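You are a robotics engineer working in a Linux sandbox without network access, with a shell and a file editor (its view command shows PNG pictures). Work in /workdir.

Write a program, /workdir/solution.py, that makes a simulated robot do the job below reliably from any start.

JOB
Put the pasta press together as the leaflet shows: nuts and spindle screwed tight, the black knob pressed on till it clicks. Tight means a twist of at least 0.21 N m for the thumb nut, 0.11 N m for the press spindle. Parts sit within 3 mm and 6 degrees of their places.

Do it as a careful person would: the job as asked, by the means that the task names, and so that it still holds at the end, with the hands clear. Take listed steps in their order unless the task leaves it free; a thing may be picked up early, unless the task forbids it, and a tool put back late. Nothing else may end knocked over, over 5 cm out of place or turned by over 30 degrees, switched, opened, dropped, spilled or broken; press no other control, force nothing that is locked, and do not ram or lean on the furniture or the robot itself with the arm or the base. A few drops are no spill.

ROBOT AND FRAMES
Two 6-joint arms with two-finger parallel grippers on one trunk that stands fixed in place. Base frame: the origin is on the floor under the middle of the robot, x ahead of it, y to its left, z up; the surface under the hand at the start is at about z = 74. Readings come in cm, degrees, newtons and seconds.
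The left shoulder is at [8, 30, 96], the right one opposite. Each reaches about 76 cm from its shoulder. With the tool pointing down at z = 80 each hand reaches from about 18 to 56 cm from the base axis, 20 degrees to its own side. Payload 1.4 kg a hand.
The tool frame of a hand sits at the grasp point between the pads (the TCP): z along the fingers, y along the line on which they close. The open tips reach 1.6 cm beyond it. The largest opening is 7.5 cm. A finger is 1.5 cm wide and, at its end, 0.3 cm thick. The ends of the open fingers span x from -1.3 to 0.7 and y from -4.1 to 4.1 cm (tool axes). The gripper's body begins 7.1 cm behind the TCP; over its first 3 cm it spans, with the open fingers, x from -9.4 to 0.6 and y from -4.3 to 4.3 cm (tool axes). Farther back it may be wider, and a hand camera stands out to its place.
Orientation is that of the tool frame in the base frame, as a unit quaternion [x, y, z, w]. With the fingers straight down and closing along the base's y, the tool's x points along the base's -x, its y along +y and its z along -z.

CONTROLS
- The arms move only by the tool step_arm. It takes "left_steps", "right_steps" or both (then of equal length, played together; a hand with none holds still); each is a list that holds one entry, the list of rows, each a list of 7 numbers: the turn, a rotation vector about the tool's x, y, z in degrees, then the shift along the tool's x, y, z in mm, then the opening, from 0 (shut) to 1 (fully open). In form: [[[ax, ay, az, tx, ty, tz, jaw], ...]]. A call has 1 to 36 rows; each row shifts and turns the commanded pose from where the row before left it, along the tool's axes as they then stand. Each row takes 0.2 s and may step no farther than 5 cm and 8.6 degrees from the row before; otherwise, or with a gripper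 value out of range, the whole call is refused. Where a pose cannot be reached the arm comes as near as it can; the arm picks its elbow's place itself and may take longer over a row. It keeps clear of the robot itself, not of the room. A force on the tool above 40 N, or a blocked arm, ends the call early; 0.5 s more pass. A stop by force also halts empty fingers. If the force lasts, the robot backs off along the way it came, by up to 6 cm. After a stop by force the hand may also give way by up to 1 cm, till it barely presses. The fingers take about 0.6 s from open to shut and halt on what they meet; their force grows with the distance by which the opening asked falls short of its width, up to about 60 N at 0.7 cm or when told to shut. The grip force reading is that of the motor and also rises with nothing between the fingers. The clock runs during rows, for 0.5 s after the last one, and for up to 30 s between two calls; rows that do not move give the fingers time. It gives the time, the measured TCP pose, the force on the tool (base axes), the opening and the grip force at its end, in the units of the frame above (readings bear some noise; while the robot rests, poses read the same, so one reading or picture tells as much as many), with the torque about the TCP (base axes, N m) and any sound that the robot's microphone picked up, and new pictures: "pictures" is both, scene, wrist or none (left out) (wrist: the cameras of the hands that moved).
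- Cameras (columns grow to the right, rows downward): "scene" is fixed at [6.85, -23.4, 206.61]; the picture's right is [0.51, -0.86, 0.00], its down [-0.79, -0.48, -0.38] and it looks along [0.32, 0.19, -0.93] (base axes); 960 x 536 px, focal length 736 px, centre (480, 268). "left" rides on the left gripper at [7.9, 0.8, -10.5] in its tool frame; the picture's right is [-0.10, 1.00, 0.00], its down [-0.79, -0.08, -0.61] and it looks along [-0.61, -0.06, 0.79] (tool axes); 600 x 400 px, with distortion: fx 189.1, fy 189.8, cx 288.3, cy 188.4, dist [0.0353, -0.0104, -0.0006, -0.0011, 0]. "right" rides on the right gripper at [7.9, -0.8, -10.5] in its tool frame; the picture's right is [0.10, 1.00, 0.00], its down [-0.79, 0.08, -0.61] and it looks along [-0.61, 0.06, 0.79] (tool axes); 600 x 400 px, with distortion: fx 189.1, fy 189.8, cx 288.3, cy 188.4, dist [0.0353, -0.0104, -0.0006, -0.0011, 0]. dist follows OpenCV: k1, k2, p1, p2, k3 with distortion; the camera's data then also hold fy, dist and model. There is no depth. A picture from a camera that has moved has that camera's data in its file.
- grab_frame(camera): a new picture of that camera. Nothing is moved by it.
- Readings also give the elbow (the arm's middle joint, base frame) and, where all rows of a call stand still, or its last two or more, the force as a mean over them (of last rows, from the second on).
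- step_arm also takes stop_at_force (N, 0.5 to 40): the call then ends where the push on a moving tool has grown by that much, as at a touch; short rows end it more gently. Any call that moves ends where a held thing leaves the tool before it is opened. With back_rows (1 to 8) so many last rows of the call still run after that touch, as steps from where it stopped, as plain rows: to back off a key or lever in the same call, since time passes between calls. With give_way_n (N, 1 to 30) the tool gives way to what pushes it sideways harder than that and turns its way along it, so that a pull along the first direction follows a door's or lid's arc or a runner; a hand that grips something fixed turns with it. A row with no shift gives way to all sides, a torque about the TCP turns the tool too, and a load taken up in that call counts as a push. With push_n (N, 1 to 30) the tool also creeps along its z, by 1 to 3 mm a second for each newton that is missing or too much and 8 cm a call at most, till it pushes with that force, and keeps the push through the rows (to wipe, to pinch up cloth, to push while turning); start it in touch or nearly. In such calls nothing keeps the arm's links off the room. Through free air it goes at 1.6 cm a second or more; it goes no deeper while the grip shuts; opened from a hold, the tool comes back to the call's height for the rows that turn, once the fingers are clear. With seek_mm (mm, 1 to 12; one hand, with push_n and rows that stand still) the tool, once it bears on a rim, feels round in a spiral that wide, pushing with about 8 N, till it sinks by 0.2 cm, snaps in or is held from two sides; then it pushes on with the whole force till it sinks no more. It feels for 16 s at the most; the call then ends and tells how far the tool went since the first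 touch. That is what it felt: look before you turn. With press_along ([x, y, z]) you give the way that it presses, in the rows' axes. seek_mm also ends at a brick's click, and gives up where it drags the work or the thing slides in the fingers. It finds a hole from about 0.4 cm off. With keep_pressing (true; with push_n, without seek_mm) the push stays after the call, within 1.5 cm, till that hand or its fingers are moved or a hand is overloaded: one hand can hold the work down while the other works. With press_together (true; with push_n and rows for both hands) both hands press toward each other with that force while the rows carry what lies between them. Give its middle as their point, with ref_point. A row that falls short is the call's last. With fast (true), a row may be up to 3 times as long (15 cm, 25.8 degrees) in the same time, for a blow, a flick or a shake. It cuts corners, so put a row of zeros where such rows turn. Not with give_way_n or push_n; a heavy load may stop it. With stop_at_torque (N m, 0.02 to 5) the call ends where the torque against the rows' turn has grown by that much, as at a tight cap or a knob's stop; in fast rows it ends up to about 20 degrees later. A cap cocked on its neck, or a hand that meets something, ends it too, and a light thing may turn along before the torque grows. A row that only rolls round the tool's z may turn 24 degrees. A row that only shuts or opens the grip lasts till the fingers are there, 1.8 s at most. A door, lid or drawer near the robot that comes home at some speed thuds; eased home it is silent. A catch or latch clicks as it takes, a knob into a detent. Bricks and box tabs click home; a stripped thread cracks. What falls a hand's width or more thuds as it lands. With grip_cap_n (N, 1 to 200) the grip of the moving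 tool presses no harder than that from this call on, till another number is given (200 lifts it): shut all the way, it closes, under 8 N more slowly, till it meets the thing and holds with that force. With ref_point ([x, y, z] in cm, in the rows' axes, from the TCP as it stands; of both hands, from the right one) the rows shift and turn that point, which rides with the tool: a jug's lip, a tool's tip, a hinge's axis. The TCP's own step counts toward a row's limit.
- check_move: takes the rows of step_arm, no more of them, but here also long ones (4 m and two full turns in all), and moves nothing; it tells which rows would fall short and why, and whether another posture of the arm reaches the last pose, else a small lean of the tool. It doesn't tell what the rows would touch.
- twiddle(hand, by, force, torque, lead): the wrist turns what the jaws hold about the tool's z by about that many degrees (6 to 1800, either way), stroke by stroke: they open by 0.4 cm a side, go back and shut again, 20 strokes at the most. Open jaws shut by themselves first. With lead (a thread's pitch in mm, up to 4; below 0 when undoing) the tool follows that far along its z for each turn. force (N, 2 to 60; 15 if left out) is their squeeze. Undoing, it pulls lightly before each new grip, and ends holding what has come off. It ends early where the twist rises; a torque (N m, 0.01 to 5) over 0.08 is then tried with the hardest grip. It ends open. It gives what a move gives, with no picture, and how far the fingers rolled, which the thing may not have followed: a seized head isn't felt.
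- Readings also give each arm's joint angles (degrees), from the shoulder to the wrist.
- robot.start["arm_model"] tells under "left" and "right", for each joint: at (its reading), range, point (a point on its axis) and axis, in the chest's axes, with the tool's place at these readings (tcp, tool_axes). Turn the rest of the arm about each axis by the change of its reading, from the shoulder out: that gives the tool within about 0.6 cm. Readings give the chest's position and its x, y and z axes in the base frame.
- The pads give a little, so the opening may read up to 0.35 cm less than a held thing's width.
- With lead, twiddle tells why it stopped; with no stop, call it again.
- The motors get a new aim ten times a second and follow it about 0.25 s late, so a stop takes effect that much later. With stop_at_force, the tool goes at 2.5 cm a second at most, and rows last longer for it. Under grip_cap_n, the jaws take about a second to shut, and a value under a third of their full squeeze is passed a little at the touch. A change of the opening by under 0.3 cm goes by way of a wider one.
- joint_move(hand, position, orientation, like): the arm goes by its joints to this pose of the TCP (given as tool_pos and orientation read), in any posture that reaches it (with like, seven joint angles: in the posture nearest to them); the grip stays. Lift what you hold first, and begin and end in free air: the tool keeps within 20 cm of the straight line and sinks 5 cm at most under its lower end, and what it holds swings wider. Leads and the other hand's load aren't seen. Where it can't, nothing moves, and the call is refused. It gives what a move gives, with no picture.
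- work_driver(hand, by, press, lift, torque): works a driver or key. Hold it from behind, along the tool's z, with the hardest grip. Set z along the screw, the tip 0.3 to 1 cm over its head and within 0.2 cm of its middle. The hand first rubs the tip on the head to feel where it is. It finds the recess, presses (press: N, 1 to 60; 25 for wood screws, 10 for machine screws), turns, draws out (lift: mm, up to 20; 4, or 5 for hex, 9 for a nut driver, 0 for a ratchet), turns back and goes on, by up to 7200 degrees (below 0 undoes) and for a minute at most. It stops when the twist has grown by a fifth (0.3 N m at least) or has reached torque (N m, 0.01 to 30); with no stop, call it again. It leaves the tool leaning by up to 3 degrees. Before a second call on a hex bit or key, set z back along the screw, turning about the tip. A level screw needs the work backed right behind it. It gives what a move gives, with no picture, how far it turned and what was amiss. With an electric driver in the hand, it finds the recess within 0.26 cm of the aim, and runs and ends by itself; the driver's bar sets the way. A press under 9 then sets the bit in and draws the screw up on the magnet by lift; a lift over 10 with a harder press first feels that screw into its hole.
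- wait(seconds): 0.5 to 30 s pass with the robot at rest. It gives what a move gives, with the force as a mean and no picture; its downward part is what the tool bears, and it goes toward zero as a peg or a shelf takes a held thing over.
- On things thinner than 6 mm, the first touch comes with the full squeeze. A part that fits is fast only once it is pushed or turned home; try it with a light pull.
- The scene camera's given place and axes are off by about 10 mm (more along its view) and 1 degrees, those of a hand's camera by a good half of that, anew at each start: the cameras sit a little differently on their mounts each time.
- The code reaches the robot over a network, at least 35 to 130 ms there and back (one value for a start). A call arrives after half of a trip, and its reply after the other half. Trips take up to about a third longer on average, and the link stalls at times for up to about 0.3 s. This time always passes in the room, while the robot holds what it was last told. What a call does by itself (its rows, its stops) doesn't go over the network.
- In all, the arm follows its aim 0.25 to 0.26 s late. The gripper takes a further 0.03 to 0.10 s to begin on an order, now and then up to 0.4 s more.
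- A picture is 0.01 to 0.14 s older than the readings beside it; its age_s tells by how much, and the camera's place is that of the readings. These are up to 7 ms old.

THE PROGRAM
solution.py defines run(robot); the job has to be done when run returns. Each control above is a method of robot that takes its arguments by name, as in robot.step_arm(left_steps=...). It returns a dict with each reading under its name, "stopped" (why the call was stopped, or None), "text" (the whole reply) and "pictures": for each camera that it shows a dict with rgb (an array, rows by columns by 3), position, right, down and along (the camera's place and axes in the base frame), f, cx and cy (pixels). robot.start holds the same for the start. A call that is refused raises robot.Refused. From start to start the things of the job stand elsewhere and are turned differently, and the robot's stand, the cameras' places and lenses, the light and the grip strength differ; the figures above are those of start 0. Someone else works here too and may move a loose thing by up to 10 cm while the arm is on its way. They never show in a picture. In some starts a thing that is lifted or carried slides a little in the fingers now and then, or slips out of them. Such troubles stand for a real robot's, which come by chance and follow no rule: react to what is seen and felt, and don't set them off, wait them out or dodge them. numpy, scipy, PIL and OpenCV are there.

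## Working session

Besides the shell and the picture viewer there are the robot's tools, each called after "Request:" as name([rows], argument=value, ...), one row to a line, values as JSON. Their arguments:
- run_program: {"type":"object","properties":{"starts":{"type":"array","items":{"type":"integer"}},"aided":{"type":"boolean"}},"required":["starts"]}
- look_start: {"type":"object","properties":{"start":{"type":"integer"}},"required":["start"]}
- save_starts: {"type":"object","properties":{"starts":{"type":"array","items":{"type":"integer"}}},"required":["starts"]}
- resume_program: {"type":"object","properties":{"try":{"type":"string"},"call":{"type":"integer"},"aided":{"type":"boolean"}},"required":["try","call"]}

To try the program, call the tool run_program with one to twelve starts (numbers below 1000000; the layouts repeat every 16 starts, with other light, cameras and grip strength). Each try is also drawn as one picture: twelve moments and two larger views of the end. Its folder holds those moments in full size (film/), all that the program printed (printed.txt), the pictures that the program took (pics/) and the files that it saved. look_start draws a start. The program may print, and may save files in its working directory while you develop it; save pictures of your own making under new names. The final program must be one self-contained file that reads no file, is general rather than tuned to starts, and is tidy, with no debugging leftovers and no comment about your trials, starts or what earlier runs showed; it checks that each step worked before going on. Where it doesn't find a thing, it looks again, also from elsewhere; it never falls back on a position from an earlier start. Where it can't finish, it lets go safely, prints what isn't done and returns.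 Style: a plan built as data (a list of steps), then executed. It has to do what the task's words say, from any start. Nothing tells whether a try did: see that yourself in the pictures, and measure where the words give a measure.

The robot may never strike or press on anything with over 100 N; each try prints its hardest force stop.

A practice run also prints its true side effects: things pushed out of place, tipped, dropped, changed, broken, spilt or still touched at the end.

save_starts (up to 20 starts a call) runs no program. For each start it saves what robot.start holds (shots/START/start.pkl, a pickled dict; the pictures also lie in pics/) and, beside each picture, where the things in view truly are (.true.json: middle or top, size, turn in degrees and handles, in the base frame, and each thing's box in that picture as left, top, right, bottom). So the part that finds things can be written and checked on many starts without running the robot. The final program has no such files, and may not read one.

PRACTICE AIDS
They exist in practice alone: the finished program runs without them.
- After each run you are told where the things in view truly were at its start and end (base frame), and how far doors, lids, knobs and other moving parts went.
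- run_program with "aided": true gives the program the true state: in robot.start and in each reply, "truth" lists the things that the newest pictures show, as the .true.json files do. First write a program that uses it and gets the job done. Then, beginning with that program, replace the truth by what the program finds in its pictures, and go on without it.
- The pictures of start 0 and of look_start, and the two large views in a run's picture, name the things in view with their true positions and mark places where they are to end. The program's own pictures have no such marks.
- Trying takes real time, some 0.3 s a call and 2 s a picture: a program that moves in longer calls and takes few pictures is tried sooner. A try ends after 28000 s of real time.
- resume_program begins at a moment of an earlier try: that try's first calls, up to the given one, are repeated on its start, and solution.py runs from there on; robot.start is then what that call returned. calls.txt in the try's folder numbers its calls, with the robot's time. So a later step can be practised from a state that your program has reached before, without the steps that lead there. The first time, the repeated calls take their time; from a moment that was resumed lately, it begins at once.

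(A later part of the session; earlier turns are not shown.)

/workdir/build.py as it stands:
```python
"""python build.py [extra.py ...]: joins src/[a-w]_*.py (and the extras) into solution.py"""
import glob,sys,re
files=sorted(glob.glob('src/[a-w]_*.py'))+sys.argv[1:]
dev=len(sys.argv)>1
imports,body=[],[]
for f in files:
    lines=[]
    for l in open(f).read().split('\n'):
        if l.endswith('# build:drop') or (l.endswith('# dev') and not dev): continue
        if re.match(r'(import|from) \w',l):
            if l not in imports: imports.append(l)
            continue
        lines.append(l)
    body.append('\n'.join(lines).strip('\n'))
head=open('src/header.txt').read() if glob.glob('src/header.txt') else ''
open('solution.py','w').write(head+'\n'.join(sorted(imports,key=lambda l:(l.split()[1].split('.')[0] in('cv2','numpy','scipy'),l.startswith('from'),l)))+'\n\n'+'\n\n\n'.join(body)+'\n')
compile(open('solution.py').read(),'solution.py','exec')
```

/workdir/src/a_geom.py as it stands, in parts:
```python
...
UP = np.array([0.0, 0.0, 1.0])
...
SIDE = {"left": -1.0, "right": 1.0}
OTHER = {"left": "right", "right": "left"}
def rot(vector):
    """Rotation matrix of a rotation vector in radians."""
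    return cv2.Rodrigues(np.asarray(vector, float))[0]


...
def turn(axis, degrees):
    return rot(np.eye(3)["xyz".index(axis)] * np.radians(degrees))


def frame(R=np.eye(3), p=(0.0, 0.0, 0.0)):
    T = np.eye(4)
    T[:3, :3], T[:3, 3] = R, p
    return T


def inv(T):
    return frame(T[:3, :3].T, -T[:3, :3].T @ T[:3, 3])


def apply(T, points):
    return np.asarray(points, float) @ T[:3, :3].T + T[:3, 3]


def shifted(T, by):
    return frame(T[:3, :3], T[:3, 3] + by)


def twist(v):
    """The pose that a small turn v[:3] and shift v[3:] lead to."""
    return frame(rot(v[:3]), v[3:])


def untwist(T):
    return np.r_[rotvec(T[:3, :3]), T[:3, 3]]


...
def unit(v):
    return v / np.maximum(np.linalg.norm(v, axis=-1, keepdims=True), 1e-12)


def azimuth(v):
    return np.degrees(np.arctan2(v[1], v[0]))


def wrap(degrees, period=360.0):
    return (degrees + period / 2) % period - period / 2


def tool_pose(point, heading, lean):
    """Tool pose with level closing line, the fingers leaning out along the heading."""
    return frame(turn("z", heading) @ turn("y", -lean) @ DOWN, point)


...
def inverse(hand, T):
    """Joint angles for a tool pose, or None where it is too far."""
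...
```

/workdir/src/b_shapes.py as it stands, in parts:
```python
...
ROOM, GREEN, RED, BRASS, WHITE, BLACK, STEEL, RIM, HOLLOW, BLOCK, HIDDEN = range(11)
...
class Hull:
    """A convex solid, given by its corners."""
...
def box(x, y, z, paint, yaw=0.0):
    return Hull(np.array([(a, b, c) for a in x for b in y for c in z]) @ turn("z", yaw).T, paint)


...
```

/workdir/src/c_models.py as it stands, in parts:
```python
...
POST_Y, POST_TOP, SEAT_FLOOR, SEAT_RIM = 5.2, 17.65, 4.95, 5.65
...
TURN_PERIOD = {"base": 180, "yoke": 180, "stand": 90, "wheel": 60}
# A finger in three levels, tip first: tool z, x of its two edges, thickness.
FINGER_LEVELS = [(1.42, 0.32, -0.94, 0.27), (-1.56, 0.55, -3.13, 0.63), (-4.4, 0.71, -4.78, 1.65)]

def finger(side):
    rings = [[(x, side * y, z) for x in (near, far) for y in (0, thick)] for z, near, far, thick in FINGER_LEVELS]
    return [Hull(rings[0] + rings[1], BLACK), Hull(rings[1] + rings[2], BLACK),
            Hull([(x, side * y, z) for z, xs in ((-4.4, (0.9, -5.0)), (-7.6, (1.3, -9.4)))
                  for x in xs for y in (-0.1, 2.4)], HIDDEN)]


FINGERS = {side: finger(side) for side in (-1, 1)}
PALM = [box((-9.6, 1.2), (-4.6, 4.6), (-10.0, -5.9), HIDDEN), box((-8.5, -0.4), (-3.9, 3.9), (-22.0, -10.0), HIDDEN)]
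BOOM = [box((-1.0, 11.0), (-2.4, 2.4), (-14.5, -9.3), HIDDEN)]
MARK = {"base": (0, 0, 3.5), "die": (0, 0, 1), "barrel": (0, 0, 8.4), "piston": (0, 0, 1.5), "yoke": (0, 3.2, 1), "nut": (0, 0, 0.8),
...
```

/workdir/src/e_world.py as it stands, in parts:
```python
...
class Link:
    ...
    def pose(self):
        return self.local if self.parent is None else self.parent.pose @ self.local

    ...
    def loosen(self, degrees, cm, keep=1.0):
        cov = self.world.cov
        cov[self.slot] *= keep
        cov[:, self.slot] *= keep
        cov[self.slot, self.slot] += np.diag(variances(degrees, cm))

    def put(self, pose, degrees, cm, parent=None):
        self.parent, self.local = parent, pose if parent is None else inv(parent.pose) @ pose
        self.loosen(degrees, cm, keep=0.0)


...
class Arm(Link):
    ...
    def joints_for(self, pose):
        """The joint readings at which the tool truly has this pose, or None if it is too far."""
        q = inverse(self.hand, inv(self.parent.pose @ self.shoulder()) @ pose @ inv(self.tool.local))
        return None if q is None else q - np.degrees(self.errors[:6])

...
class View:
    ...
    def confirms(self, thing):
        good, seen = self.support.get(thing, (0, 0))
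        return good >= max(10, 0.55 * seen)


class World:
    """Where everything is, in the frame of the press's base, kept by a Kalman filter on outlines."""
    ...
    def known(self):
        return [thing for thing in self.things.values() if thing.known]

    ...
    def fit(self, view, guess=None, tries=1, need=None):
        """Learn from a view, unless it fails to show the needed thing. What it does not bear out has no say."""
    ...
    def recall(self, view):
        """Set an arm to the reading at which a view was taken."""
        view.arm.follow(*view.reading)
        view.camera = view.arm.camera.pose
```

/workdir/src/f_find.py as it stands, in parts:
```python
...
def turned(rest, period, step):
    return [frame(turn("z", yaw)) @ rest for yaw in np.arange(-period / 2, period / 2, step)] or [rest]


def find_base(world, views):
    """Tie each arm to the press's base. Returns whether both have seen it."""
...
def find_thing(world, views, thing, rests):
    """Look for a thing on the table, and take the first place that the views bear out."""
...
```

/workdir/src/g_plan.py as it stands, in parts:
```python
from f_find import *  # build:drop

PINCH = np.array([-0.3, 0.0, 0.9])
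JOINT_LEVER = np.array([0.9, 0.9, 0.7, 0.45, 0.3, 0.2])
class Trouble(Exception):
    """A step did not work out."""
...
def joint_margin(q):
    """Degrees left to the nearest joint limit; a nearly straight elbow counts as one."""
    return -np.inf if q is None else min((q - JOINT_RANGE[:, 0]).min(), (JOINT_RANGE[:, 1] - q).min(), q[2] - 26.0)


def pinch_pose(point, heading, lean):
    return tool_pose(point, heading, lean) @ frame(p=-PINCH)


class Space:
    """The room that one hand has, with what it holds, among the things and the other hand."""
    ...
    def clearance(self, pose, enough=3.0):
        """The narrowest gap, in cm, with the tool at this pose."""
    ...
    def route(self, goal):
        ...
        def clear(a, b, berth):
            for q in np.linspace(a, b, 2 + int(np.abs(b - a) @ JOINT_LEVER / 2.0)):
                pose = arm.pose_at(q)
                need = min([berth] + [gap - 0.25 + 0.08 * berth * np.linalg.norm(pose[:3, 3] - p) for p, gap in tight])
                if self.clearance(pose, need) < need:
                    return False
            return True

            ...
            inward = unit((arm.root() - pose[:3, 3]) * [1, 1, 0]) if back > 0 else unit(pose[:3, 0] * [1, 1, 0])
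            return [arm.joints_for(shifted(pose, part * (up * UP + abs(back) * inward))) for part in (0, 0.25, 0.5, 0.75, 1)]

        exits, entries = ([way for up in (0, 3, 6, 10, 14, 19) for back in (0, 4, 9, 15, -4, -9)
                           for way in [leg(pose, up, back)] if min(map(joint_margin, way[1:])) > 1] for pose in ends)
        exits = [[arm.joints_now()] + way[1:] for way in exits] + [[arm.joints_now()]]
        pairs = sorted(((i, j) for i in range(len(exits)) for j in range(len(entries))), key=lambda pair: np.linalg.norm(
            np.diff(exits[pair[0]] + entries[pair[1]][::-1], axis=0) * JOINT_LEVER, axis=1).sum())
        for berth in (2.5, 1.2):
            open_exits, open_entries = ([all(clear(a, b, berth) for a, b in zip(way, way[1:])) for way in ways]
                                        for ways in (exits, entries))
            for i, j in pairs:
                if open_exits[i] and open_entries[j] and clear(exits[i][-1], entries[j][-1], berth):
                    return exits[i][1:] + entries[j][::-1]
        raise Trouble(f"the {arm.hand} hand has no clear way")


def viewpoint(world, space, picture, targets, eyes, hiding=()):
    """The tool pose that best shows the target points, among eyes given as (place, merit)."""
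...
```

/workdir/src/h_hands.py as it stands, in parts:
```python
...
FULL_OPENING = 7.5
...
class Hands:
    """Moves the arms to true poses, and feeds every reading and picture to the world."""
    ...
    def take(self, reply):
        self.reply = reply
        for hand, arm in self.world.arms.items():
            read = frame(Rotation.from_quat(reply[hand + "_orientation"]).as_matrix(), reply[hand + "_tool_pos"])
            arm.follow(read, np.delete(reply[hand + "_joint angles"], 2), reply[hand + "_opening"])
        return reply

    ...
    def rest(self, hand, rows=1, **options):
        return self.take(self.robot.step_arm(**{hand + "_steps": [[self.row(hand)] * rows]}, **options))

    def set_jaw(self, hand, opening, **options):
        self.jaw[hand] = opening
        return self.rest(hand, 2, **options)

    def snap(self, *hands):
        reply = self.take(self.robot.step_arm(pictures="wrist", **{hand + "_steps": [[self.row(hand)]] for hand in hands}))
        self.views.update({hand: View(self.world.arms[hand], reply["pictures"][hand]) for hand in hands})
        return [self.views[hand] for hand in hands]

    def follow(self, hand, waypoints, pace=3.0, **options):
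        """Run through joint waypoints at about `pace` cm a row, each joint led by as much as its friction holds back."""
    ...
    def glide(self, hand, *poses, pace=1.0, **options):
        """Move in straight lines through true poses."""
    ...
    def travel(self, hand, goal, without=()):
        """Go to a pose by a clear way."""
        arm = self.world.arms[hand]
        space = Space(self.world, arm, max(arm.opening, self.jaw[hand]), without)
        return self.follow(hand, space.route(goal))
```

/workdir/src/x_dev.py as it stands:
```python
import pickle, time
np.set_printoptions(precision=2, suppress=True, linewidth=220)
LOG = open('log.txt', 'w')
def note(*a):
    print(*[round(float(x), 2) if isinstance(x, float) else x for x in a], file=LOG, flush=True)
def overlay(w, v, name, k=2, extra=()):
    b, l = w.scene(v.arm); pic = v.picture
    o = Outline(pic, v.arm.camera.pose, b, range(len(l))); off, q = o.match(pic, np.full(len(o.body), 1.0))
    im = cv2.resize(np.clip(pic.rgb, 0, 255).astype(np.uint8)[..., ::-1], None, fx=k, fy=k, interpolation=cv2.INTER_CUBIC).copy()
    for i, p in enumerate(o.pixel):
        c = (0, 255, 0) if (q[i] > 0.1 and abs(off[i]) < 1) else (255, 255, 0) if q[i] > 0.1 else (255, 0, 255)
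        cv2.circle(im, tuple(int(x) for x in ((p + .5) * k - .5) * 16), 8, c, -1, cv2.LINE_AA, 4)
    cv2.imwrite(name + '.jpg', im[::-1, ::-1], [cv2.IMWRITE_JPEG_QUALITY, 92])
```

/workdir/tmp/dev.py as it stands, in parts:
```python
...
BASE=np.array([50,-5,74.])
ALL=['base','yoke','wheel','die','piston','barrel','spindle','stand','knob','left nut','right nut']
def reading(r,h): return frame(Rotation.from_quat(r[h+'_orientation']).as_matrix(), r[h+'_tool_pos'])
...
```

View /workdir/tmp/a.png

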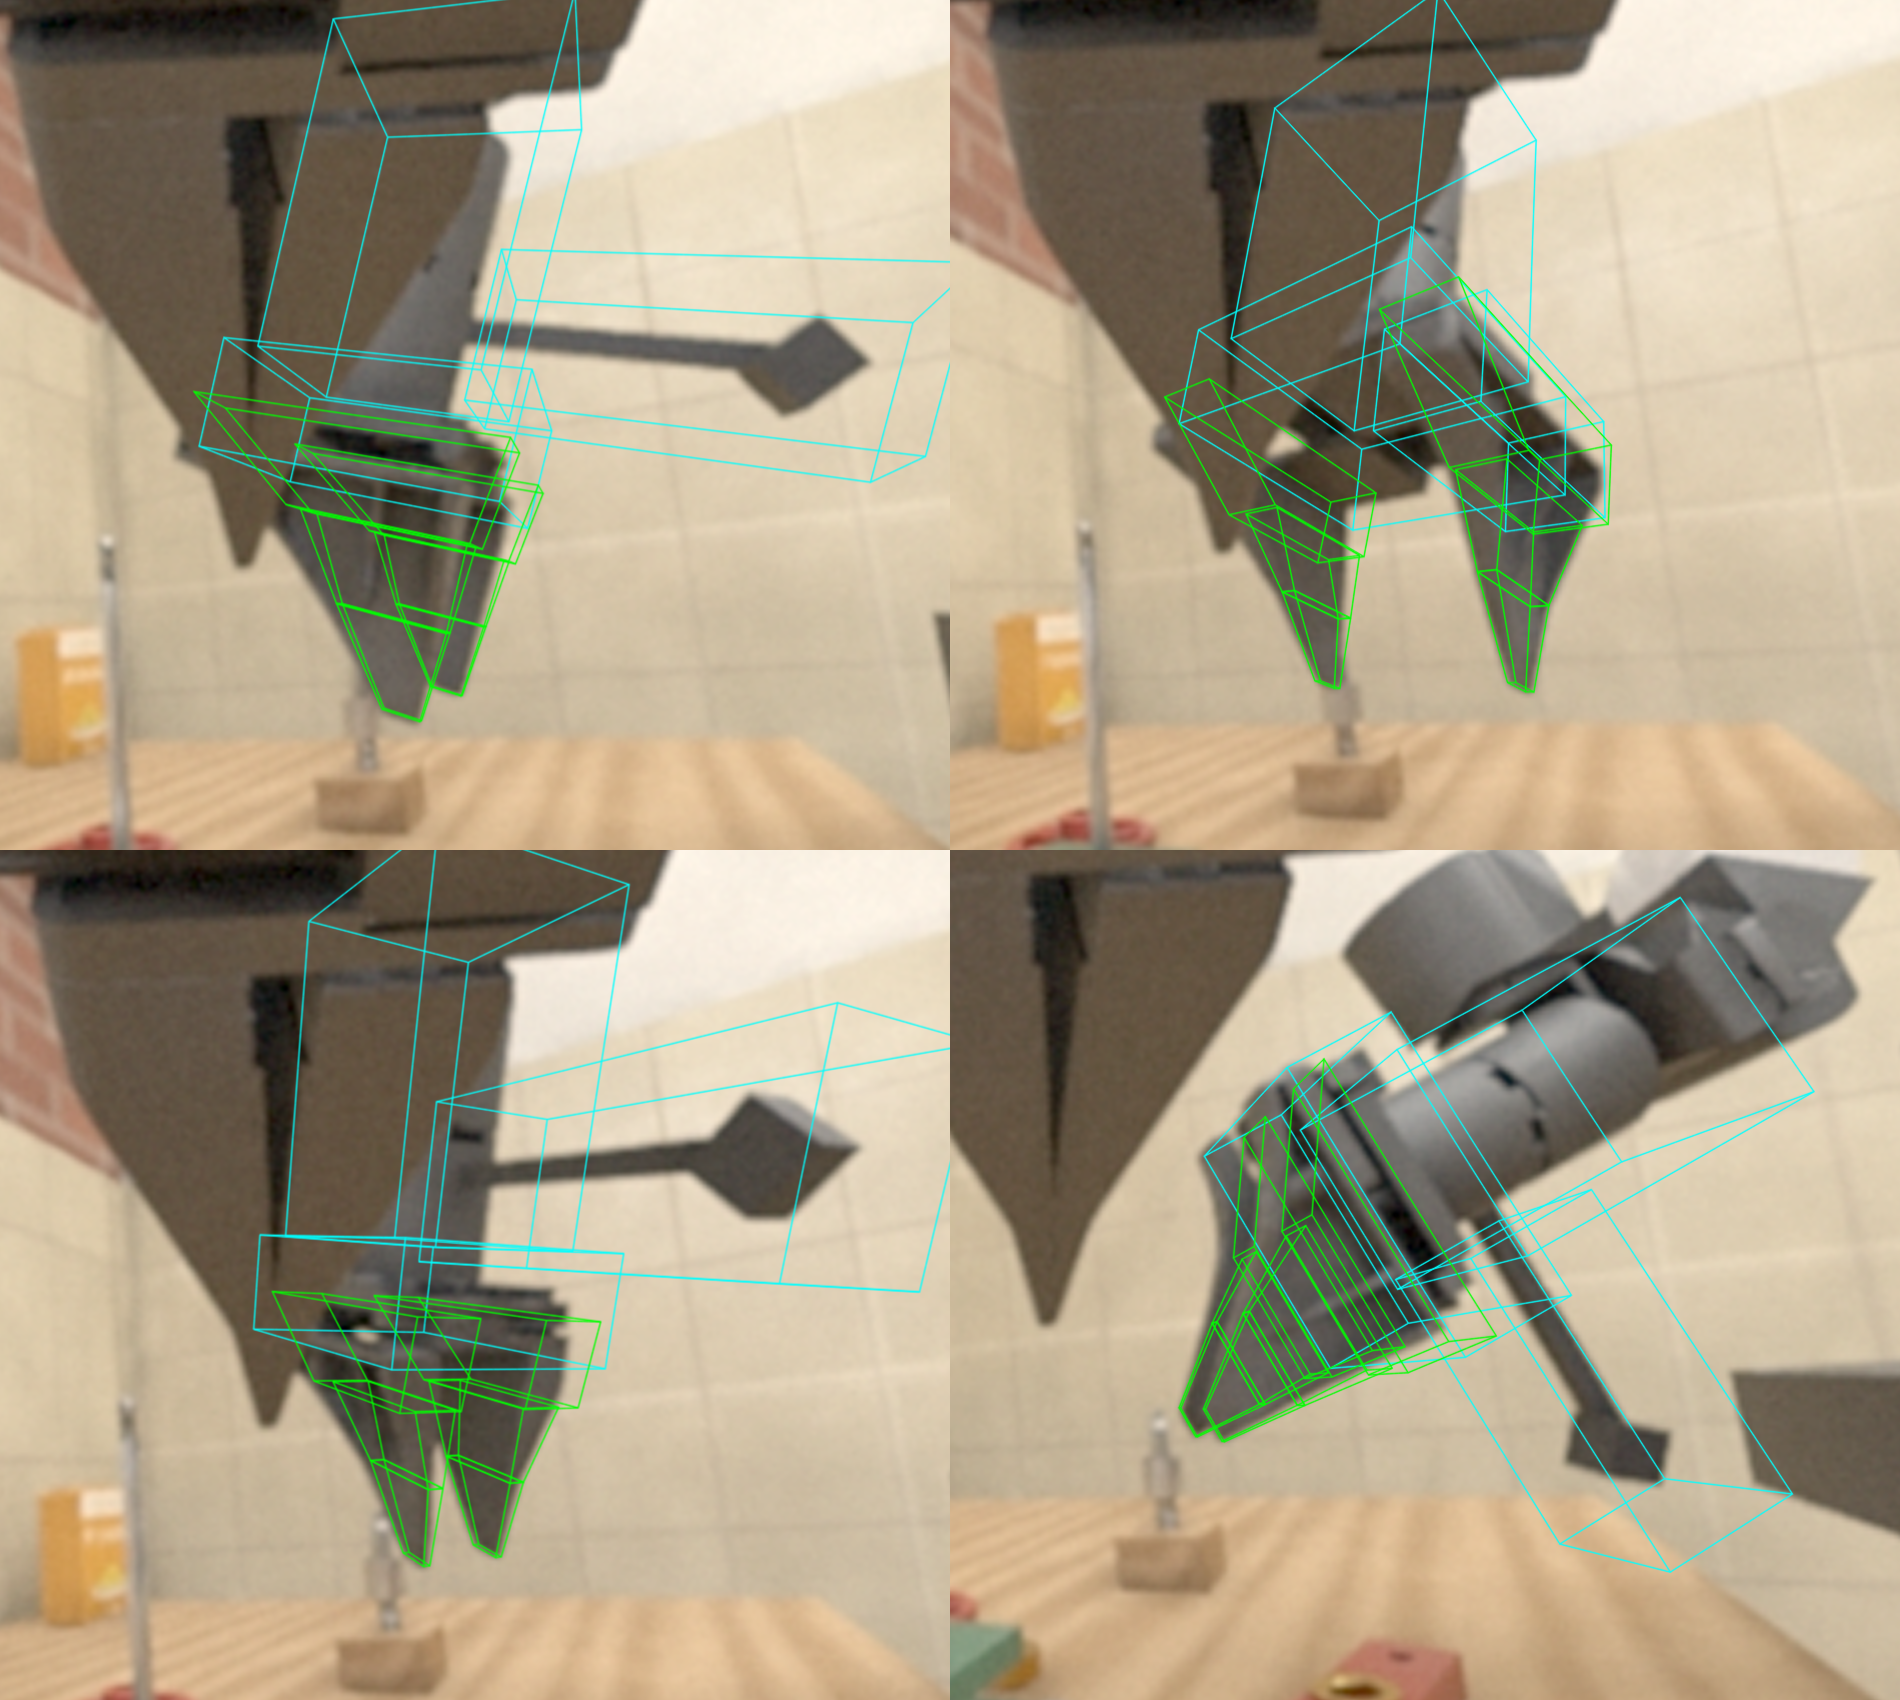

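```bash
cd /workdir && python - <<'E'
s=open('src/c_models.py').read()
s=s.replace("[(1.42, 0.32, -0.94, 0.27), (-1.56, 0.55, -3.13, 0.63), (-4.4, 0.71, -4.78, 1.65)]","[(1.42, 0.32, -0.94, 0.27), (-1.56, 0.55, -3.13, 0.63), (-4.4, 0.71, -5.2, 1.65)]")
s=s.replace('''((-4.4, (0.9, -5.0)), (-7.6, (1.3, -9.4)))
                  for x in xs for y in (-0.1, 2.4)]''','''((-4.4, (0.8, -5.6)), (-6.2, (0.8, -8.8)), (-7.6, (0.8, -9.4)))
                  for x in xs for y in (-0.1, 2.1)]''')
s=s.replace("box((-9.6, 1.2), (-4.6, 4.6), (-10.0, -5.9), HIDDEN), box((-8.5, -0.4), (-3.9, 3.9), (-22.0, -10.0), HIDDEN)]","box((-9.6, 0.8), (-4.4, 4.4), (-10.1, -6.0), HIDDEN), box((-13.0, -0.9), (-3.9, 3.9), (-21.0, -10.1), HIDDEN)]")
s=s.replace("BOOM = [box((-1.0, 11.0), (-2.4, 2.4), (-14.5, -9.3), HIDDEN)]","BOOM = [Hull([(x, y, z) for x, z in ((-1, -12.2), (-1, -10.8), (9, -9.7), (11, -12), (9, -14)) for y in (-2.3, 2.3)], HIDDEN)]")
open('src/c_models.py','w').write(s)
s=open('src/g_plan.py').read()
s=s.replace('''        for berth in (2.5, 1.2):
            open_exits, open_entries = ([all(clear(a, b, berth) for a, b in zip(way, way[1:])) for way in ways]
                                        for ways in (exits, entries))
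            for i, j in pairs:
                if open_exits[i] and open_entries[j] and clear(exits[i][-1], entries[j][-1], berth):
                    return exits[i][1:] + entries[j][::-1]
''','''        for berth in (2.5, 1.2):
            open_exit, open_entry = (cache(lambda k, ways=ways: all(clear(a, b, berth) for a, b in zip(ways[k], ways[k][1:])))
                                     for ways in (exits, entries))
            for i, j in pairs:
                if open_exit(i) and open_entry(j) and clear(exits[i][-1], entries[j][-1], berth):
                    return exits[i][1:] + entries[j][::-1]
''').replace("from f_find import *  # build:drop\n","from f_find import *  # build:drop\nfrom functools import cache\n")
s=s.replace('''            for q in np.linspace(a, b, 2 + int(np.abs(b - a) @ JOINT_LEVER / 2.0)):
''','''            line = np.linspace(a, b, 2 + int(np.abs(b - a) @ JOINT_LEVER / 2.5))[1:]
            for q in line[np.argsort(np.arange(1, len(line) + 1) * 0.618 % 1)]:
''')
open('src/g_plan.py','w').write(s)
E
cat > src/i_job.py <<'E'
from h_hands import *  # build:drop
from collections import namedtuple

Grip = namedtuple("Grip", "height width top")
GRIPS = {"die": Grip(1.8, 4.6, 2.0), "barrel": Grip(7.0, 5.6, 8.5), "piston": Grip(3.6, 2.2, 4.2), "yoke": Grip(1.4, 3.6, 2.2),
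         "nut": Grip(1.4, 3.0, 1.6), "spindle": Grip(6.6, 2.8, 8.0), "wheel": Grip(2.1, 2.8, 2.3), "knob": Grip(1.4, 2.2, 2.1)}
Step = namedtuple("Step", "part hand y entry seat")
PLAN = [Step("die", "left", 0, 5.65, 4.95), Step("barrel", "left", 0, 6.95, 5.65), Step("piston", "left", 0, 14.15, 10.5),
        Step("yoke", "right", 0, 17.65, 14.15), Step("left nut", "left", POST_Y, 17.65, 15.95), Step("right nut", "right", -POST_Y, 17.65, 15.95),
        Step("spindle", "right", 0, 16.3, 11.3), Step("wheel", "right", 0, 22.3, 18.9), Step("knob", "left", 0, 22.3, 21.2)]
NAMES = ["base", "yoke", "wheel", "die", "piston", "barrel", "spindle", "stand", "knob", "left nut", "right nut"]
SURVEY = [((32, 23, 96), -12, 0), ((44, 17, 95.5), -15, 18), ((44, 28, 95), 5, 15)]


class Job:
    def __init__(self, robot):
        self.world = World(NAMES)
        self.hands = Hands(robot, self.world)

    def survey(self):
        world, hands = self.world, self.hands
        views = list(hands.views.values())
        for (x, y, z), heading, lean in SURVEY:
            for hand, s in SIDE.items():
                hands.follow(hand, [inverse(hand, tool_pose((x, -s * y - 3, z), -s * heading, lean))])
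                hands.jaw[hand] = max(hands.jaw[hand] - 3.5, 0)
            views += hands.snap(*SIDE)
        if not find_base(world, views[:2] + views[4:6]) and not find_base(world, views):
            raise Trouble("the base is not in sight")
        self.refit(views)
        for name in NAMES[1:]:
            thing = world.things[name]
            if name != "stand":
                found = find_thing(world, views, thing, turned(frame(p=UP * 0.8 * (name == "spindle")), TURN_PERIOD.get(thing.kind, 0), 8))
                note(name, found, thing.pose[:3, 3])  # dev
        left, right, stand = (world.things[name] for name in ("left nut", "right nut", "stand"))
        if left.pose[1, 3] < right.pose[1, 3]:
            world.things.update({"left nut": right, "right nut": left})
        stand.known = True
        stand.put(frame(p=world.things["spindle"].pose[:3, 3] * [1, 1, 0]), (0, 0, 10), (0.2, 0.2, 0))
        self.refit(views)

    def refit(self, views):
        for view in views:
            self.world.recall(view)
            self.world.fit(view)

    def look(self, *hands):
        for thing in self.world.known():
            if thing.parent is not None:
                thing.loosen(0.7, 0.06)
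            elif thing.kind in GRIPS:
                thing.loosen((0, 0, 0.3), (0.02, 0.02, 0))
        views = self.hands.snap(*hands)
        for view in views:
            self.world.fit(view)
        dev_look(self, views)  # dev
        return views

    def choose_grip(self, step):
        world, thing, arm = self.world, self.world.things[step.part], self.world.arms[step.hand]
        grip = GRIPS[thing.kind]

        def best(pose, lean, space, rise):
            point, options = apply(pose, grip.height * UP), []
            bearing = arm.bearing(point)
            headings = azimuth(pose[:3, 1]) + np.array([0, 180]) if thing.kind == "yoke" else bearing + np.arange(-70, 71, 5)
            for heading in headings:
                poses = [pinch_pose(point + up * UP, heading, lean) for up in (0, rise / 2, rise)]
                margin = min(joint_margin(arm.joints_for(p)) for p in poses)
                if margin > 2:
                    gap = min(space.clearance(p) for p in poses)
                    options.append((-1 / max(gap + 0.1, 1e-3) - 20 / margin - abs(wrap(heading - bearing)) / 200, heading, gap, margin))
            return max(options, default=(-np.inf, 0))

        wide, narrow = (Space(world, arm, min(grip.width + extra, FULL_OPENING), [thing], []) for extra in (2.4, 0.6))
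        options = []
        for lean in range(15, 56, 5):
            pick, place = best(thing.pose, lean, wide, 4), best(frame(p=(0, step.y, step.seat)), lean, narrow, step.entry - step.seat + 1.5)
            options.append((pick[0] + place[0] - abs(lean - 25) / 50, lean, pick[1], place[1]))
            note("  lean", lean, np.array(pick), np.array(place))  # dev
        return max(options)[1:]

    def pick(self, step, lean, heading):
        world, hands, hand = self.world, self.hands, step.hand
        thing, arm = world.things[step.part], world.arms[step.hand]
        grip = GRIPS[thing.kind]
        hands.set_jaw(hand, min(grip.width + 2.4, FULL_OPENING))

        def aim(up):
            turn_by = wrap(azimuth(thing.pose[:3, 1]) - heading, 180) if thing.kind == "yoke" else 0
            return pinch_pose(apply(thing.pose, (grip.height + up) * UP), heading + turn_by, lean)

        hands.travel(hand, aim(grip.top - grip.height + 3.5))
        for up in (grip.top - grip.height + 1.6, 0.2, 0, 0):
            view, = self.look(hand)
            if not view.confirms(thing):
                raise Trouble("moved")
            hands.glide(hand, aim(up), pace=0.6)
        self.look(hand)
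        note("pick error", untwist(inv(aim(0)) @ arm.tool.pose) * [57, 57, 57, 10, 10, 10])  # dev
        hands.set_jaw(hand, 0.0)
        note("opening", arm.opening, hands.reply[hand + "_grip_force"])  # dev
        thing.put(thing.pose, 2.0, 0.15, arm.tool)
        hands.glide(hand, shifted(arm.tool.pose, (4.5 if thing.kind == "spindle" else 3) * UP))
        self.look(hand)

    def observe(self, step, poses):
        world, hand = self.world, OTHER[step.hand]
        middle = np.array([0, step.y, step.entry])
        targets = np.vstack([middle + [(x, y, z) for x in (-2.5, 2.5) for y in (-2.5, 2.5) for z in (0, 3)], [(0, 0, 6), (-5, -8, 1), (-5, 8, 1)]])
        heading = azimuth(-poses[0][:3, 0])
        eyes = [(middle + turn("z", a) @ [-r, 0, up], abs(np.sin(np.radians(a - heading))) - r / 15)
                for a in -SIDE[step.hand] * np.arange(0, 91, 15) for r, up in ((17, 7), (21, 8), (25, 10))]
        goal = viewpoint(world, Space(world, world.arms[hand], 0, other_poses=poses), self.hands.views[hand].picture, targets, eyes)
        note("observer", apply(goal, world.arms[hand].camera.local[:3, 3]), goal[:3, 3], goal[:3, 2])  # dev
        self.hands.jaw[hand] = 0
        self.hands.travel(hand, goal)

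    def carrying_pose(self, thing, point, heading):
        """The tool pose that holds a thing upright with its foot at this point."""
        axis = tool_pose(point, heading, 0)[:3, :3] @ thing.local[:3, 2]
        R = rot(unit(np.cross(axis, UP)) * np.arccos(np.clip(axis[2], -1, 1))) @ tool_pose(point, heading, 0)[:3, :3]
        if thing.kind == "yoke":
            R = turn("z", -wrap(azimuth(R @ thing.local[:3, 0]), 180)) @ R
        return frame(R, point - R @ thing.local[:3, 3])

    def steer(self, hand, thing, point, heading, within=0.06, tries=6):
        arm = self.world.arms[hand]
        for attempt in range(tries + 1):
            self.look(hand, OTHER[hand])
            miss = point - thing.pose[:3, 3]
            if attempt == tries or (np.linalg.norm(miss[:2]) < within and abs(miss[2]) < 0.25 and thing.pose[2, 2] > 0.9998):
                return
            step = untwist(inv(arm.tool.pose) @ self.carrying_pose(thing, point, heading))
            self.hands.glide(hand, arm.tool.pose @ twist(step * (1.0 if np.linalg.norm(miss) > 0.8 else 0.7)), pace=0.4)
E
cat >> src/x_dev.py <<'E'
TRUE = {'die': 'pasta die', 'barrel': 'press barrel', 'piston': 'press piston', 'yoke': 'press yoke', 'wheel': 'hand wheel', 'nut': 'thumb nut', 'spindle': 'press spindle', 'knob': 'spindle knob'}
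class Spy:
    def __init__(self, robot, n=0):
        self.r, self.n, self.start, self.Refused = robot, n, robot.start, robot.Refused
    def __getattr__(self, name):
        def call(**kw):
            self.n += 1
            r = getattr(self.r, name)(**kw)
            extra = [l for l in r['text'].split('\n') if not l.startswith(('time_s', 'left_', 'right_', 'chest', 'left joints', 'right joints'))]
            opts = {k: v for k, v in kw.items() if not k.endswith('_steps') and k not in ('pictures', 'press_along')}
            if (extra and 'pictures' not in kw) or r['stopped'] or opts:
                h = 'left' if 'left_steps' in kw else 'right'
                note(f'  #{self.n}', opts, '|'.join(extra)[:400], 'F', r[h + '_contact_force'], 'M', r[h + '_ft_torque'], 'op', r[h + '_opening'])
            return r
        return call
def dev_look(job, views):
    n = job.hands.robot.n; th = getattr(job, 'focus', None)
    for v in views: overlay(job.world, v, f'o{n:04d}{v.arm.hand[0]}')
    if th is None: return
    P = th.pose
    T = [(np.r_[np.subtract(t['centre'][:2], (50, -5)), t['foot_top_z'][0] - 74], t['tilt'], t['yaw']) for t in job.hands.reply.get('truth', []) if t['name'] == TRUE[th.kind]]
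    t = min(T, key=lambda t: np.linalg.norm(t[0] - P[:3, 3])) if T else ()
    note(f'  #{n} look', th.kind, P[:3, 3], np.degrees(P[:2, 2]).round(1), round(azimuth(P[:3, 0])) if th.kind in TURN_PERIOD else '', *['%d/%d' % v.support.get(th, (0, 0)) for v in views], 'base', *['%d/%d' % v.support[job.world.things['base']] for v in views], 'true', *t)
def save(job, name):
    r, v = job.hands.robot, job.hands.views
    job.hands.robot = None; job.hands.views = None
    pickle.dump((r.n, dev_pack(job)), open(name + '.pkl', 'wb')); job.hands.robot = r; job.hands.views = v
    note('SAVED', name, 'call', r.n, 't', job.hands.reply['time_s'])
def dev_pack(job):
    import sys, types
    m = sys.modules.setdefault(Job.__module__, types.ModuleType(Job.__module__))
    for k, c in list(globals().items()):
        if isinstance(c, type): setattr(m, k, c)
    return job
def load(robot, path):
    dev_pack(None)
    n, job = pickle.load(open('/workdir/runs/' + path + '.pkl', 'rb'))
    job.hands.robot = Spy(robot, n); job.hands.take(robot.start); job.hands.views = {}; job.hands.snap(*SIDE)
    return job
E
cat > src/x_exp.py <<'E'
def park(job,hand):
    job.hands.travel(hand, job.world.trunk.pose @ tool_pose((36,-SIDE[hand]*30,96),0,15))
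def fetch(job,step):
    H=job.hands;w=job.world;th=job.focus=w.things[step.part];h=step.hand;arm=w.arms[h]
    note('==',step.part)
    lean,hp,hs=job.choose_grip(step);note('grip',lean,hp,hs)
    park(job,OTHER[h])
    for k in range(2):
        try: job.pick(step,lean,hp);break
        except Trouble as e:
            note('trouble',e);park(job,h);th.known=False;vs=job.look(*SIDE);find_thing(w,vs,th,turned(np.eye(4),TURN_PERIOD.get(th.kind,0),8));lean,hp,hs=job.choose_grip(step)
    at=lambda z:np.array([0,step.y,z])
    job.observe(step,[job.carrying_pose(th,at(z),hs+d) for z in(step.seat,step.entry+3) for d in((-45,0,45) if th.kind in('nut','spindle') else (0,))])
    H.travel(h,job.carrying_pose(th,at(step.entry+1.5),hs))
    job.steer(h,th,at(step.entry+0.5),hs);job.hs=hs;job.lean=lean
    save(job,step.part.replace(' ','')+'_over')
def down(job,h): return (job.world.arms[h].tool.pose[:3,:3].T@-UP).tolist()
def insert(job,step):
    H=job.hands;w=job.world;th=w.things[step.part];h=step.hand;arm=w.arms[h];hs=job.hs
    at=lambda z:np.array([0,step.y,z])
    H.glide(h,job.carrying_pose(th,at(step.seat-0.1),hs),pace=0.2,stop_at_force=8);job.look(h,OTHER[h])
    if th.pose[2,3]>step.seat+0.3:
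        H.rest(h,5,push_n=8,seek_mm=4,press_along=down(job,h));th.loosen(2,.1);job.look(h,OTHER[h])
def release(job,step):
    H=job.hands;w=job.world;th=w.things[step.part];h=step.hand;arm=w.arms[h]
    H.set_jaw(h,arm.opening+0.9);th.put(th.pose,1,0.2)
    if th.kind=='piston': th.put(frame(p=(0,0,6.95)),0,0.05)
    job.look(h,OTHER[h])
    H.glide(h,shifted(arm.tool.pose,4*UP));job.look(h,OTHER[h]);park(job,h)
    save(job,step.part.replace(' ','')+'_done')
def run(robot):
    job=Job(Spy(robot));job.survey();save(job,'survey')
    for step in PLAN[:4]:
        fetch(job,step);insert(job,step);release(job,step)
    fetch(job,PLAN[4]);insert(job,PLAN[4])
E
python build.py src/x_dev.py src/x_exp.py
```

```text
(no output)
```

Request:
run_program(starts=[0], aided=true)

```text
start 0: the program crashed; ended at 153 s after 58 calls; force stops 5, the hardest at 46 N; side effects: none; picture: runs/008_start0/film.png
truly, at the start (base frame, cm): pasta die middle [46.3, 8.3, 75.0], turned -73.0 degrees; press barrel middle [49.3, 30.2, 78.2], turned -82.0 degrees; press piston middle [48.1, 21.6, 76.1], turned -118.0 degrees; press yoke middle [35.6, -16.2, 75.1], turned -106.0 degrees; hand wheel middle [62.2, -25.4, 75.1], turned -97.0 degrees; thumb nut middle [59.5, -0.5, 74.8], turned -76.0 degrees; thumb nut middle [51.2, -18.8, 74.8], turned -97.0 degrees; press spindle middle [48.5, -38.0, 80.3], turned -90.0 degrees; spindle knob middle [51.8, 15.3, 75.0], turned -99.0 degrees; leaflet middle [74.7, 5.3, 87.3], turned -95.0 degrees
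truly, at the end (base frame, cm): pasta die middle [50.0, -5.1, 80.0], turned -27.0 degrees; press barrel middle [49.3, 30.2, 78.2], turned -82.0 degrees; press piston middle [48.1, 21.6, 76.1], turned -118.0 degrees; press yoke middle [35.6, -16.2, 75.1], turned -106.0 degrees; hand wheel middle [62.2, -25.4, 75.1], turned -97.0 degrees; thumb nut middle [59.5, -0.5, 74.8], turned -76.0 degrees; thumb nut middle [51.2, -18.8, 74.8], turned -97.0 degrees; press spindle middle [48.5, -38.0, 80.3], turned -90.0 degrees; spindle knob middle [51.8, 15.3, 75.0], turned -99.0 degrees; leaflet middle [74.7, 5.3, 87.3], turned -95.0 degrees
Traceback (most recent call last):
  File "solution.py", line 1199, in run
    fetch(job,step);insert(job,step);release(job,step)
    ~~~~~^^^^^^^^^^
  File "solution.py", line 1179, in fetch
    H.travel(h,job.carrying_pose(th,at(step.entry+1.5),hs))
    ~~~~~~~~^^^^^^^^^^^^^^^^^^^^^^^^^^^^^^^^^^^^^^^^^^^^^^^
  File "solution.py", line 975, in travel
    return self.follow(hand, space.route(goal))
                             ~~~~~~~~~~~^^^^^^
  File "solution.py", line 872, in route
    raise Trouble(f"the {arm.hand} hand has no clear way")
<run_path>.Trouble: the left hand has no clear way
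```

```bash
cd /workdir && cat runs/008*/log.txt
```

```text
yoke True [-14.36 -11.22   0.  ]
wheel True [ 12.21 -20.46   0.  ]
die True [-3.75 13.37  0.  ]
piston True [-1.86 26.7   0.  ]
barrel True [-0.73 35.41  0.  ]
spindle True [ -1.56 -33.03   0.8 ]
knob True [ 1.85 20.36  0.  ]
left nut True [  1.23 -13.76   0.  ]
right nut True [9.71 4.45 0.  ]
SAVED survey call 9 t 12.9
== die
  lean 15 [ -1.75 -13.47   0.7   47.47] [-inf   0.]
  lean 20 [ -1.66 -28.47   0.66  57.13] [-inf   0.]
  lean 25 [ -1.16 -58.47   1.37  60.89] [-7.17 -3.63  0.1   9.98]
  lean 30 [ -1.08 -48.47   1.34  71.05] [-5.93  1.37  0.11 21.32]
  lean 35 [ -1.11 -48.47   1.32  65.09] [-5.62  1.37  0.11 31.92]
  lean 40 [ -1.15 -48.47   1.3   59.62] [-5.49  1.37  0.11 40.41]
  lean 45 [ -1.18 -48.47   1.29  54.66] [-5.41  1.37  0.11 47.63]
  lean 50 [ -1.2  -43.47   1.29  48.94] [-5.38  1.37  0.11 51.43]
  lean 55 [ -3.38 -28.47   0.24  43.03] [-3.23 -3.63  0.28 51.93]
grip 35 -48.47 1.37
  #13 look die [-3.74 13.37  0.  ] [ 0. -0.]  109/125 base 188/231 true [-3.7 13.3  0. ] 0 -73.0
  #15 look die [-3.75 13.36  0.  ] [ 0. -0.]  107/128 base 237/274 true [-3.7 13.3  0. ] 0 -73.0
  #17 look die [-3.77 13.35  0.  ] [ 0. -0.]  112/128 base 192/267 true [-3.7 13.3  0. ] 0 -73.0
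  #19 look die [-3.78 13.34  0.  ] [ 0. -0.]  115/130 base 211/261 true [-3.7 13.3  0. ] 0 -73.0
  #21 look die [-3.8  13.33  0.  ] [ 0. -0.]  115/134 base 218/273 true [-3.7 13.3  0. ] 0 -73.0
pick error [-0.37 -0.1  -0.01 -0.45  0.76  0.09]
opening 4.28 60.2
  #24 look die [-4.7  13.88  1.96] [1.2 0.2]  95/117 base 214/257 true [-4.6 13.8  1.8] 2 -73.0
observer [ -0.   -25.    15.65] [  8.14 -15.72  10.16] [ 0.36  0.35 -0.87]
  #27 look die [-0.51 -0.2   8.33] [-0.9 -0.9]  67/115 30/54 base 358/467 300/371 true [-0.6 -0.2  8.3] 1 -24.0
  #29 look die [-0.67 -0.3   8.28] [ 0.4 -0.4]  70/113 32/58 base 386/469 288/364 true [-0.7 -0.3  8.2] 2 -25.0
  #31 look die [-0.62 -0.38  8.23] [0.5 0.2]  67/113 35/61 base 366/468 288/364 true [-0.6 -0.4  8.2] 1 -25.0
  #33 look die [-0.65 -0.35  8.22] [1.1 0.1]  70/116 41/61 base 386/468 286/364 true [-0.7 -0.3  8.2] 1 -25.0
  #35 {} stops so far: 1, the hardest at 42 N|stopped in row 1 (left hand): the force on the tool passed its limit at 42 N (the readings are from after the stop); the commanded pose is now the measured one F [-0.5, 0.2, -1.8] M [0.01, 0.03, -0.02] op 4.28
  #35 look die [-1.92  0.85  7.35] [ 4.  -3.2]  80/113 24/31 base 349/413 269/337 true [-1.7  0.6  7.2] 5 -25.0
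  #36 {} stops so far: 1, the hardest at 42 N F [0.5, 0.8, -0.7] M [-0.09, -0.01, -0.05] op 4.28
  #37 look die [0.59 0.01 6.16] [-1.2 -0.4]  67/115 32/54 base 390/486 269/321 true [0.6 0.  6.2] 0 -23.0
  #38 {} stops so far: 1, the hardest at 42 N F [2.2, -2.4, -2.3] M [0.09, 0.0, 0.05] op 4.28
  #39 look die [ 0.14 -0.05  5.53] [-0.1  0.5]  79/114 21/52 base 381/491 290/339 true [0.1 0.  5.5] 1 -24.0
SAVED die_over call 39 t 86.0
  #40 {'stop_at_force': 8} stops so far: 1, the hardest at 42 N F [0.4, 1.6, 0.1] M [-0.2, 0.06, 0.01] op 4.28
  #41 look die [ 0.2  -0.04  5.57] [-0.3  0.2]  78/116 26/53 base 394/496 290/336 true [ 0.2 -0.1  5.6] 1 -23.0
  #42 {'push_n': 8, 'seek_mm': 4} the left tool went since the first touch: [-0.21, 0.1, -0.57]|stops so far: 1, the hardest at 42 N|stopped in row 5 (left hand): it sank and bears again, or is held from two sides; the commanded pose is now the measured one F [0.6, -1.8, -0.9] M [-0.02, -0.01, 0.01] op 4.28
  #43 look die [-0.05  0.07  4.98] [ 0.4 -0.1]  16/61 6/21 base 428/514 292/342 true [0.  0.1 5. ] 0 -24.0
  #44 {} stops so far: 1, the hardest at 42 N F [-4.1, 4.5, -0.1] M [-0.5, -0.43, -0.14] op 4.49
  #45 look die [-0.09  0.12  4.99] [ 0.8 -0.1]  18/64 6/24 base 409/493 287/344 true [0.  0.1 5. ] 0 -24.0
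  #46 {} stops so far: 1, the hardest at 42 N F [2.7, -0.4, -15.5] M [0.47, 0.39, 0.13] op 4.49
  #47 look die [-0.09  0.12  4.99] [ 0.8 -0.1]  12/60 8/23 base 365/466 283/347 true [0.  0.1 5. ] 0 -24.0
  #48 {} stops so far: 2, the hardest at 42 N|stopped in row 3 (left hand): the force on the tool passed its limit at 40 N (the readings are from after the stop); the commanded pose is now the measured one F [-1.2, 2.4, -2.7] M [0.12, -0.09, -0.01] op 4.49
SAVED die_done call 48 t 112.2
== barrel
  lean 15 [-0.8  -0.15  3.   41.6 ] [-inf   0.]
  lean 20 [-0.72 -0.15  3.   50.04] [-inf   0.]
  lean 25 [-0.66 -0.15  3.   58.42] [-inf   0.]
  lean 30 [-0.63 -0.15  3.   64.79] [ -4.24 -63.65   0.33  11.32]
  lean 35 [-0.67 -0.15  3.   58.37] [-3.12 -3.65  0.39 21.6 ]
  lean 40 [-0.7  -0.15  3.   52.32] [-2.48  1.35  0.53 28.95]
  lean 45 [-0.75 -0.15  3.   46.67] [-2.1   1.35  0.62 38.4 ]
  lean 50 [-0.81 -0.15  3.   41.44] [-1.83  1.35  0.73 46.34]
  lean 55 [-0.87 -0.15  3.   36.71] [-1.67  1.35  0.85 48.21]
grip 55 -0.15 1.35
  #49 {} stops so far: 2, the hardest at 42 N F [0.7, 0.6, 0.7] M [0.0, 0.0, 0.0] op 0.0
  #50 {} stops so far: 2, the hardest at 42 N F [0.5, 1.0, -1.6] M [-0.09, 0.05, -0.06] op 4.51
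  #51 {} stops so far: 3, the hardest at 46 N|stopped in row 3 (left hand): the force on the tool passed its limit at 46 N (the readings are from after the stop); the commanded pose is now the measured one F [-6.8, -3.2, -2.2] M [0.71, -0.7, 0.06] op 4.49
  #52 look barrel [-0.62 35.4   0.  ] [-0. -0.]  0/0 base 405/532 true [-0.7 35.2  0. ] 0 -82.0
trouble moved
  #53 {} stops so far: 4, the hardest at 46 N|stopped in row 3 (left hand): the force on the tool passed its limit at 40 N (the readings are from after the stop); the commanded pose is now the measured one F [-2.2, 5.2, 1.1] M [-0.52, -0.3, -0.32] op 4.49
  #54 look barrel [-0.62 35.4   0.  ] [-0. -0.]  0/0 0/0 base 441/539 152/193 true [-0.7 35.2  0. ] 0 -82.0
  lean 15 [-inf   0.] [-inf   0.]
  lean 20 [-inf   0.] [-inf   0.]
  lean 25 [-inf   0.] [-inf   0.]
  lean 30 [-inf   0.] [ -4.01 -63.69   0.33  13.02]
  lean 35 [-inf   0.] [-3.14 -3.69  0.39 21.16]
  lean 40 [-inf   0.] [-2.5   1.31  0.53 28.43]
  lean 45 [-inf   0.] [-2.11  1.31  0.63 37.94]
  lean 50 [-inf   0.] [-1.84  1.31  0.73 45.92]
  lean 55 [-inf   0.] [-1.67  1.31  0.85 48.1 ]
  #55 {} stops so far: 4, the hardest at 46 N F [1.6, -0.1, -0.9] M [0.11, 0.0, 0.01] op 4.49
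trouble the left hand has no clear way
  #56 {} stops so far: 5, the hardest at 46 N|stopped in row 3 (left hand): the force on the tool passed its limit at 40 N (the readings are from after the stop); the commanded pose is now the measured one F [-0.5, 5.5, -0.8] M [-0.86, -0.15, -0.54] op 4.49
  #57 look barrel [ 24.96 -23.36   0.  ] [0. 0.]  0/0 0/0 base 446/539 147/183 true [-0.7 35.2  0. ] 0 -82.0
  lean 15 [-inf   0.] [-inf   0.]
  lean 20 [-inf   0.] [-inf   0.]
  lean 25 [-inf   0.] [-inf   0.]
  lean 30 [-inf   0.] [ -3.97 -63.69   0.33  13.36]
  lean 35 [-inf   0.] [-3.13 -3.69  0.39 21.57]
  lean 40 [-inf   0.] [-2.49  1.31  0.53 28.77]
  lean 45 [-inf   0.] [-2.1   1.31  0.63 38.24]
  lean 50 [ -2.01 -33.96   1.92  13.4 ] [-1.83  1.31  0.73 46.19]
  lean 55 [ -1.24 -43.96   2.81  24.37] [-1.67  1.31  0.85 48.04]
observer [ -4.4  -16.42  13.95] [-7.81 -4.55  8.48] [-0.1   0.49 -0.87]
  #58 {} right hand out of reach, approached as far as the arm can: row 11 (row 11: the arm would meet the other arm; short by 1.4 cm and 6.0 degrees)|stops so far: 5, the hardest at 46 N F [-1.5, -0.4, -0.1] M [-0.02, 0.04, -0.01] op 0.0
```

```bash
cd /workdir && sed -i "s/'left joints', 'right joints'))/'left joints', 'right joints', 'stops so far'))/" src/x_dev.py && cat > src/x_run.py <<'E'
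def run(robot):
    job=load(robot,'008_start0/survey');H=job.hands;w=job.world;h='left';arm=w.arms[h]
    park(job,'right');H.set_jaw(h,2.0)
    def P(x,z,lean): return tool_pose((0,0,POST_TOP),0,lean)@frame(p=(-x,0,-z))
    H.travel(h,P(-2,-1,45));job.look(h)
    for x,zs in ((-3,(-1.5,-2.2,-2.9,-3.6,-4.3,-5,-5.7,-6.4,-7.1)),(-4.5,(-7,-5.7,-5,-4.3,-3.6,-2.9,-2.2)),(-6,(-2.9,-3.6,-4.3,-5,-5.7,-6.4,-7.1)),(-7,(-7.1,-6.4,-5.7,-5,-4.3)),(-8,(-5,-5.7,-6.4,-7.1)),(-9,(-6.4,-5.7))):
        for z in zs:
            H.glide(h,P(x,z,45));H.glide(h,P(x,z,45))
            H.set_jaw(h,7.5);o=arm.opening;w.fit(H.snap(h)[0]);t=apply(inv(arm.tool.pose),(0,0,POST_TOP))
            note('probe',t,o,'thick',(9.62-o)/2);H.set_jaw(h,2.0)
E
python build.py src/x_dev.py src/x_exp.py src/x_run.py
```

```text
(no output)
```

Request:
resume_program(try="008_start0", call=9, aided=true)

```text
start 0: the program ran to its end; ended at 350 s after 175 calls; force stops 0; side effects: none; picture: runs/009_start0/film.png
truly, at the start (base frame, cm): pasta die middle [46.3, 8.3, 75.0], turned -73.0 degrees; press barrel middle [49.3, 30.2, 78.2], turned -82.0 degrees; press piston middle [48.1, 21.6, 76.1], turned -118.0 degrees; press yoke middle [35.6, -16.2, 75.1], turned -106.0 degrees; hand wheel middle [62.2, -25.4, 75.1], turned -97.0 degrees; thumb nut middle [59.5, -0.5, 74.8], turned -76.0 degrees; thumb nut middle [51.2, -18.8, 74.8], turned -97.0 degrees; press spindle middle [48.5, -38.0, 80.3], turned -90.0 degrees; spindle knob middle [51.8, 15.3, 75.0], turned -99.0 degrees; leaflet middle [74.7, 5.3, 87.3], turned -95.0 degrees
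truly, at the end (base frame, cm): pasta die middle [46.3, 8.3, 75.0], turned -73.0 degrees; press barrel middle [49.3, 30.2, 78.2], turned -82.0 degrees; press piston middle [48.1, 21.6, 76.1], turned -118.0 degrees; press yoke middle [35.6, -16.2, 75.1], turned -106.0 degrees; hand wheel middle [62.2, -25.4, 75.1], turned -97.0 degrees; thumb nut middle [59.5, -0.5, 74.8], turned -76.0 degrees; thumb nut middle [51.2, -18.8, 74.8], turned -97.0 degrees; press spindle middle [48.5, -38.0, 80.3], turned -90.0 degrees; spindle knob middle [51.8, 15.3, 75.0], turned -99.0 degrees; leaflet middle [74.7, 5.3, 87.3], turned -95.0 degrees
```

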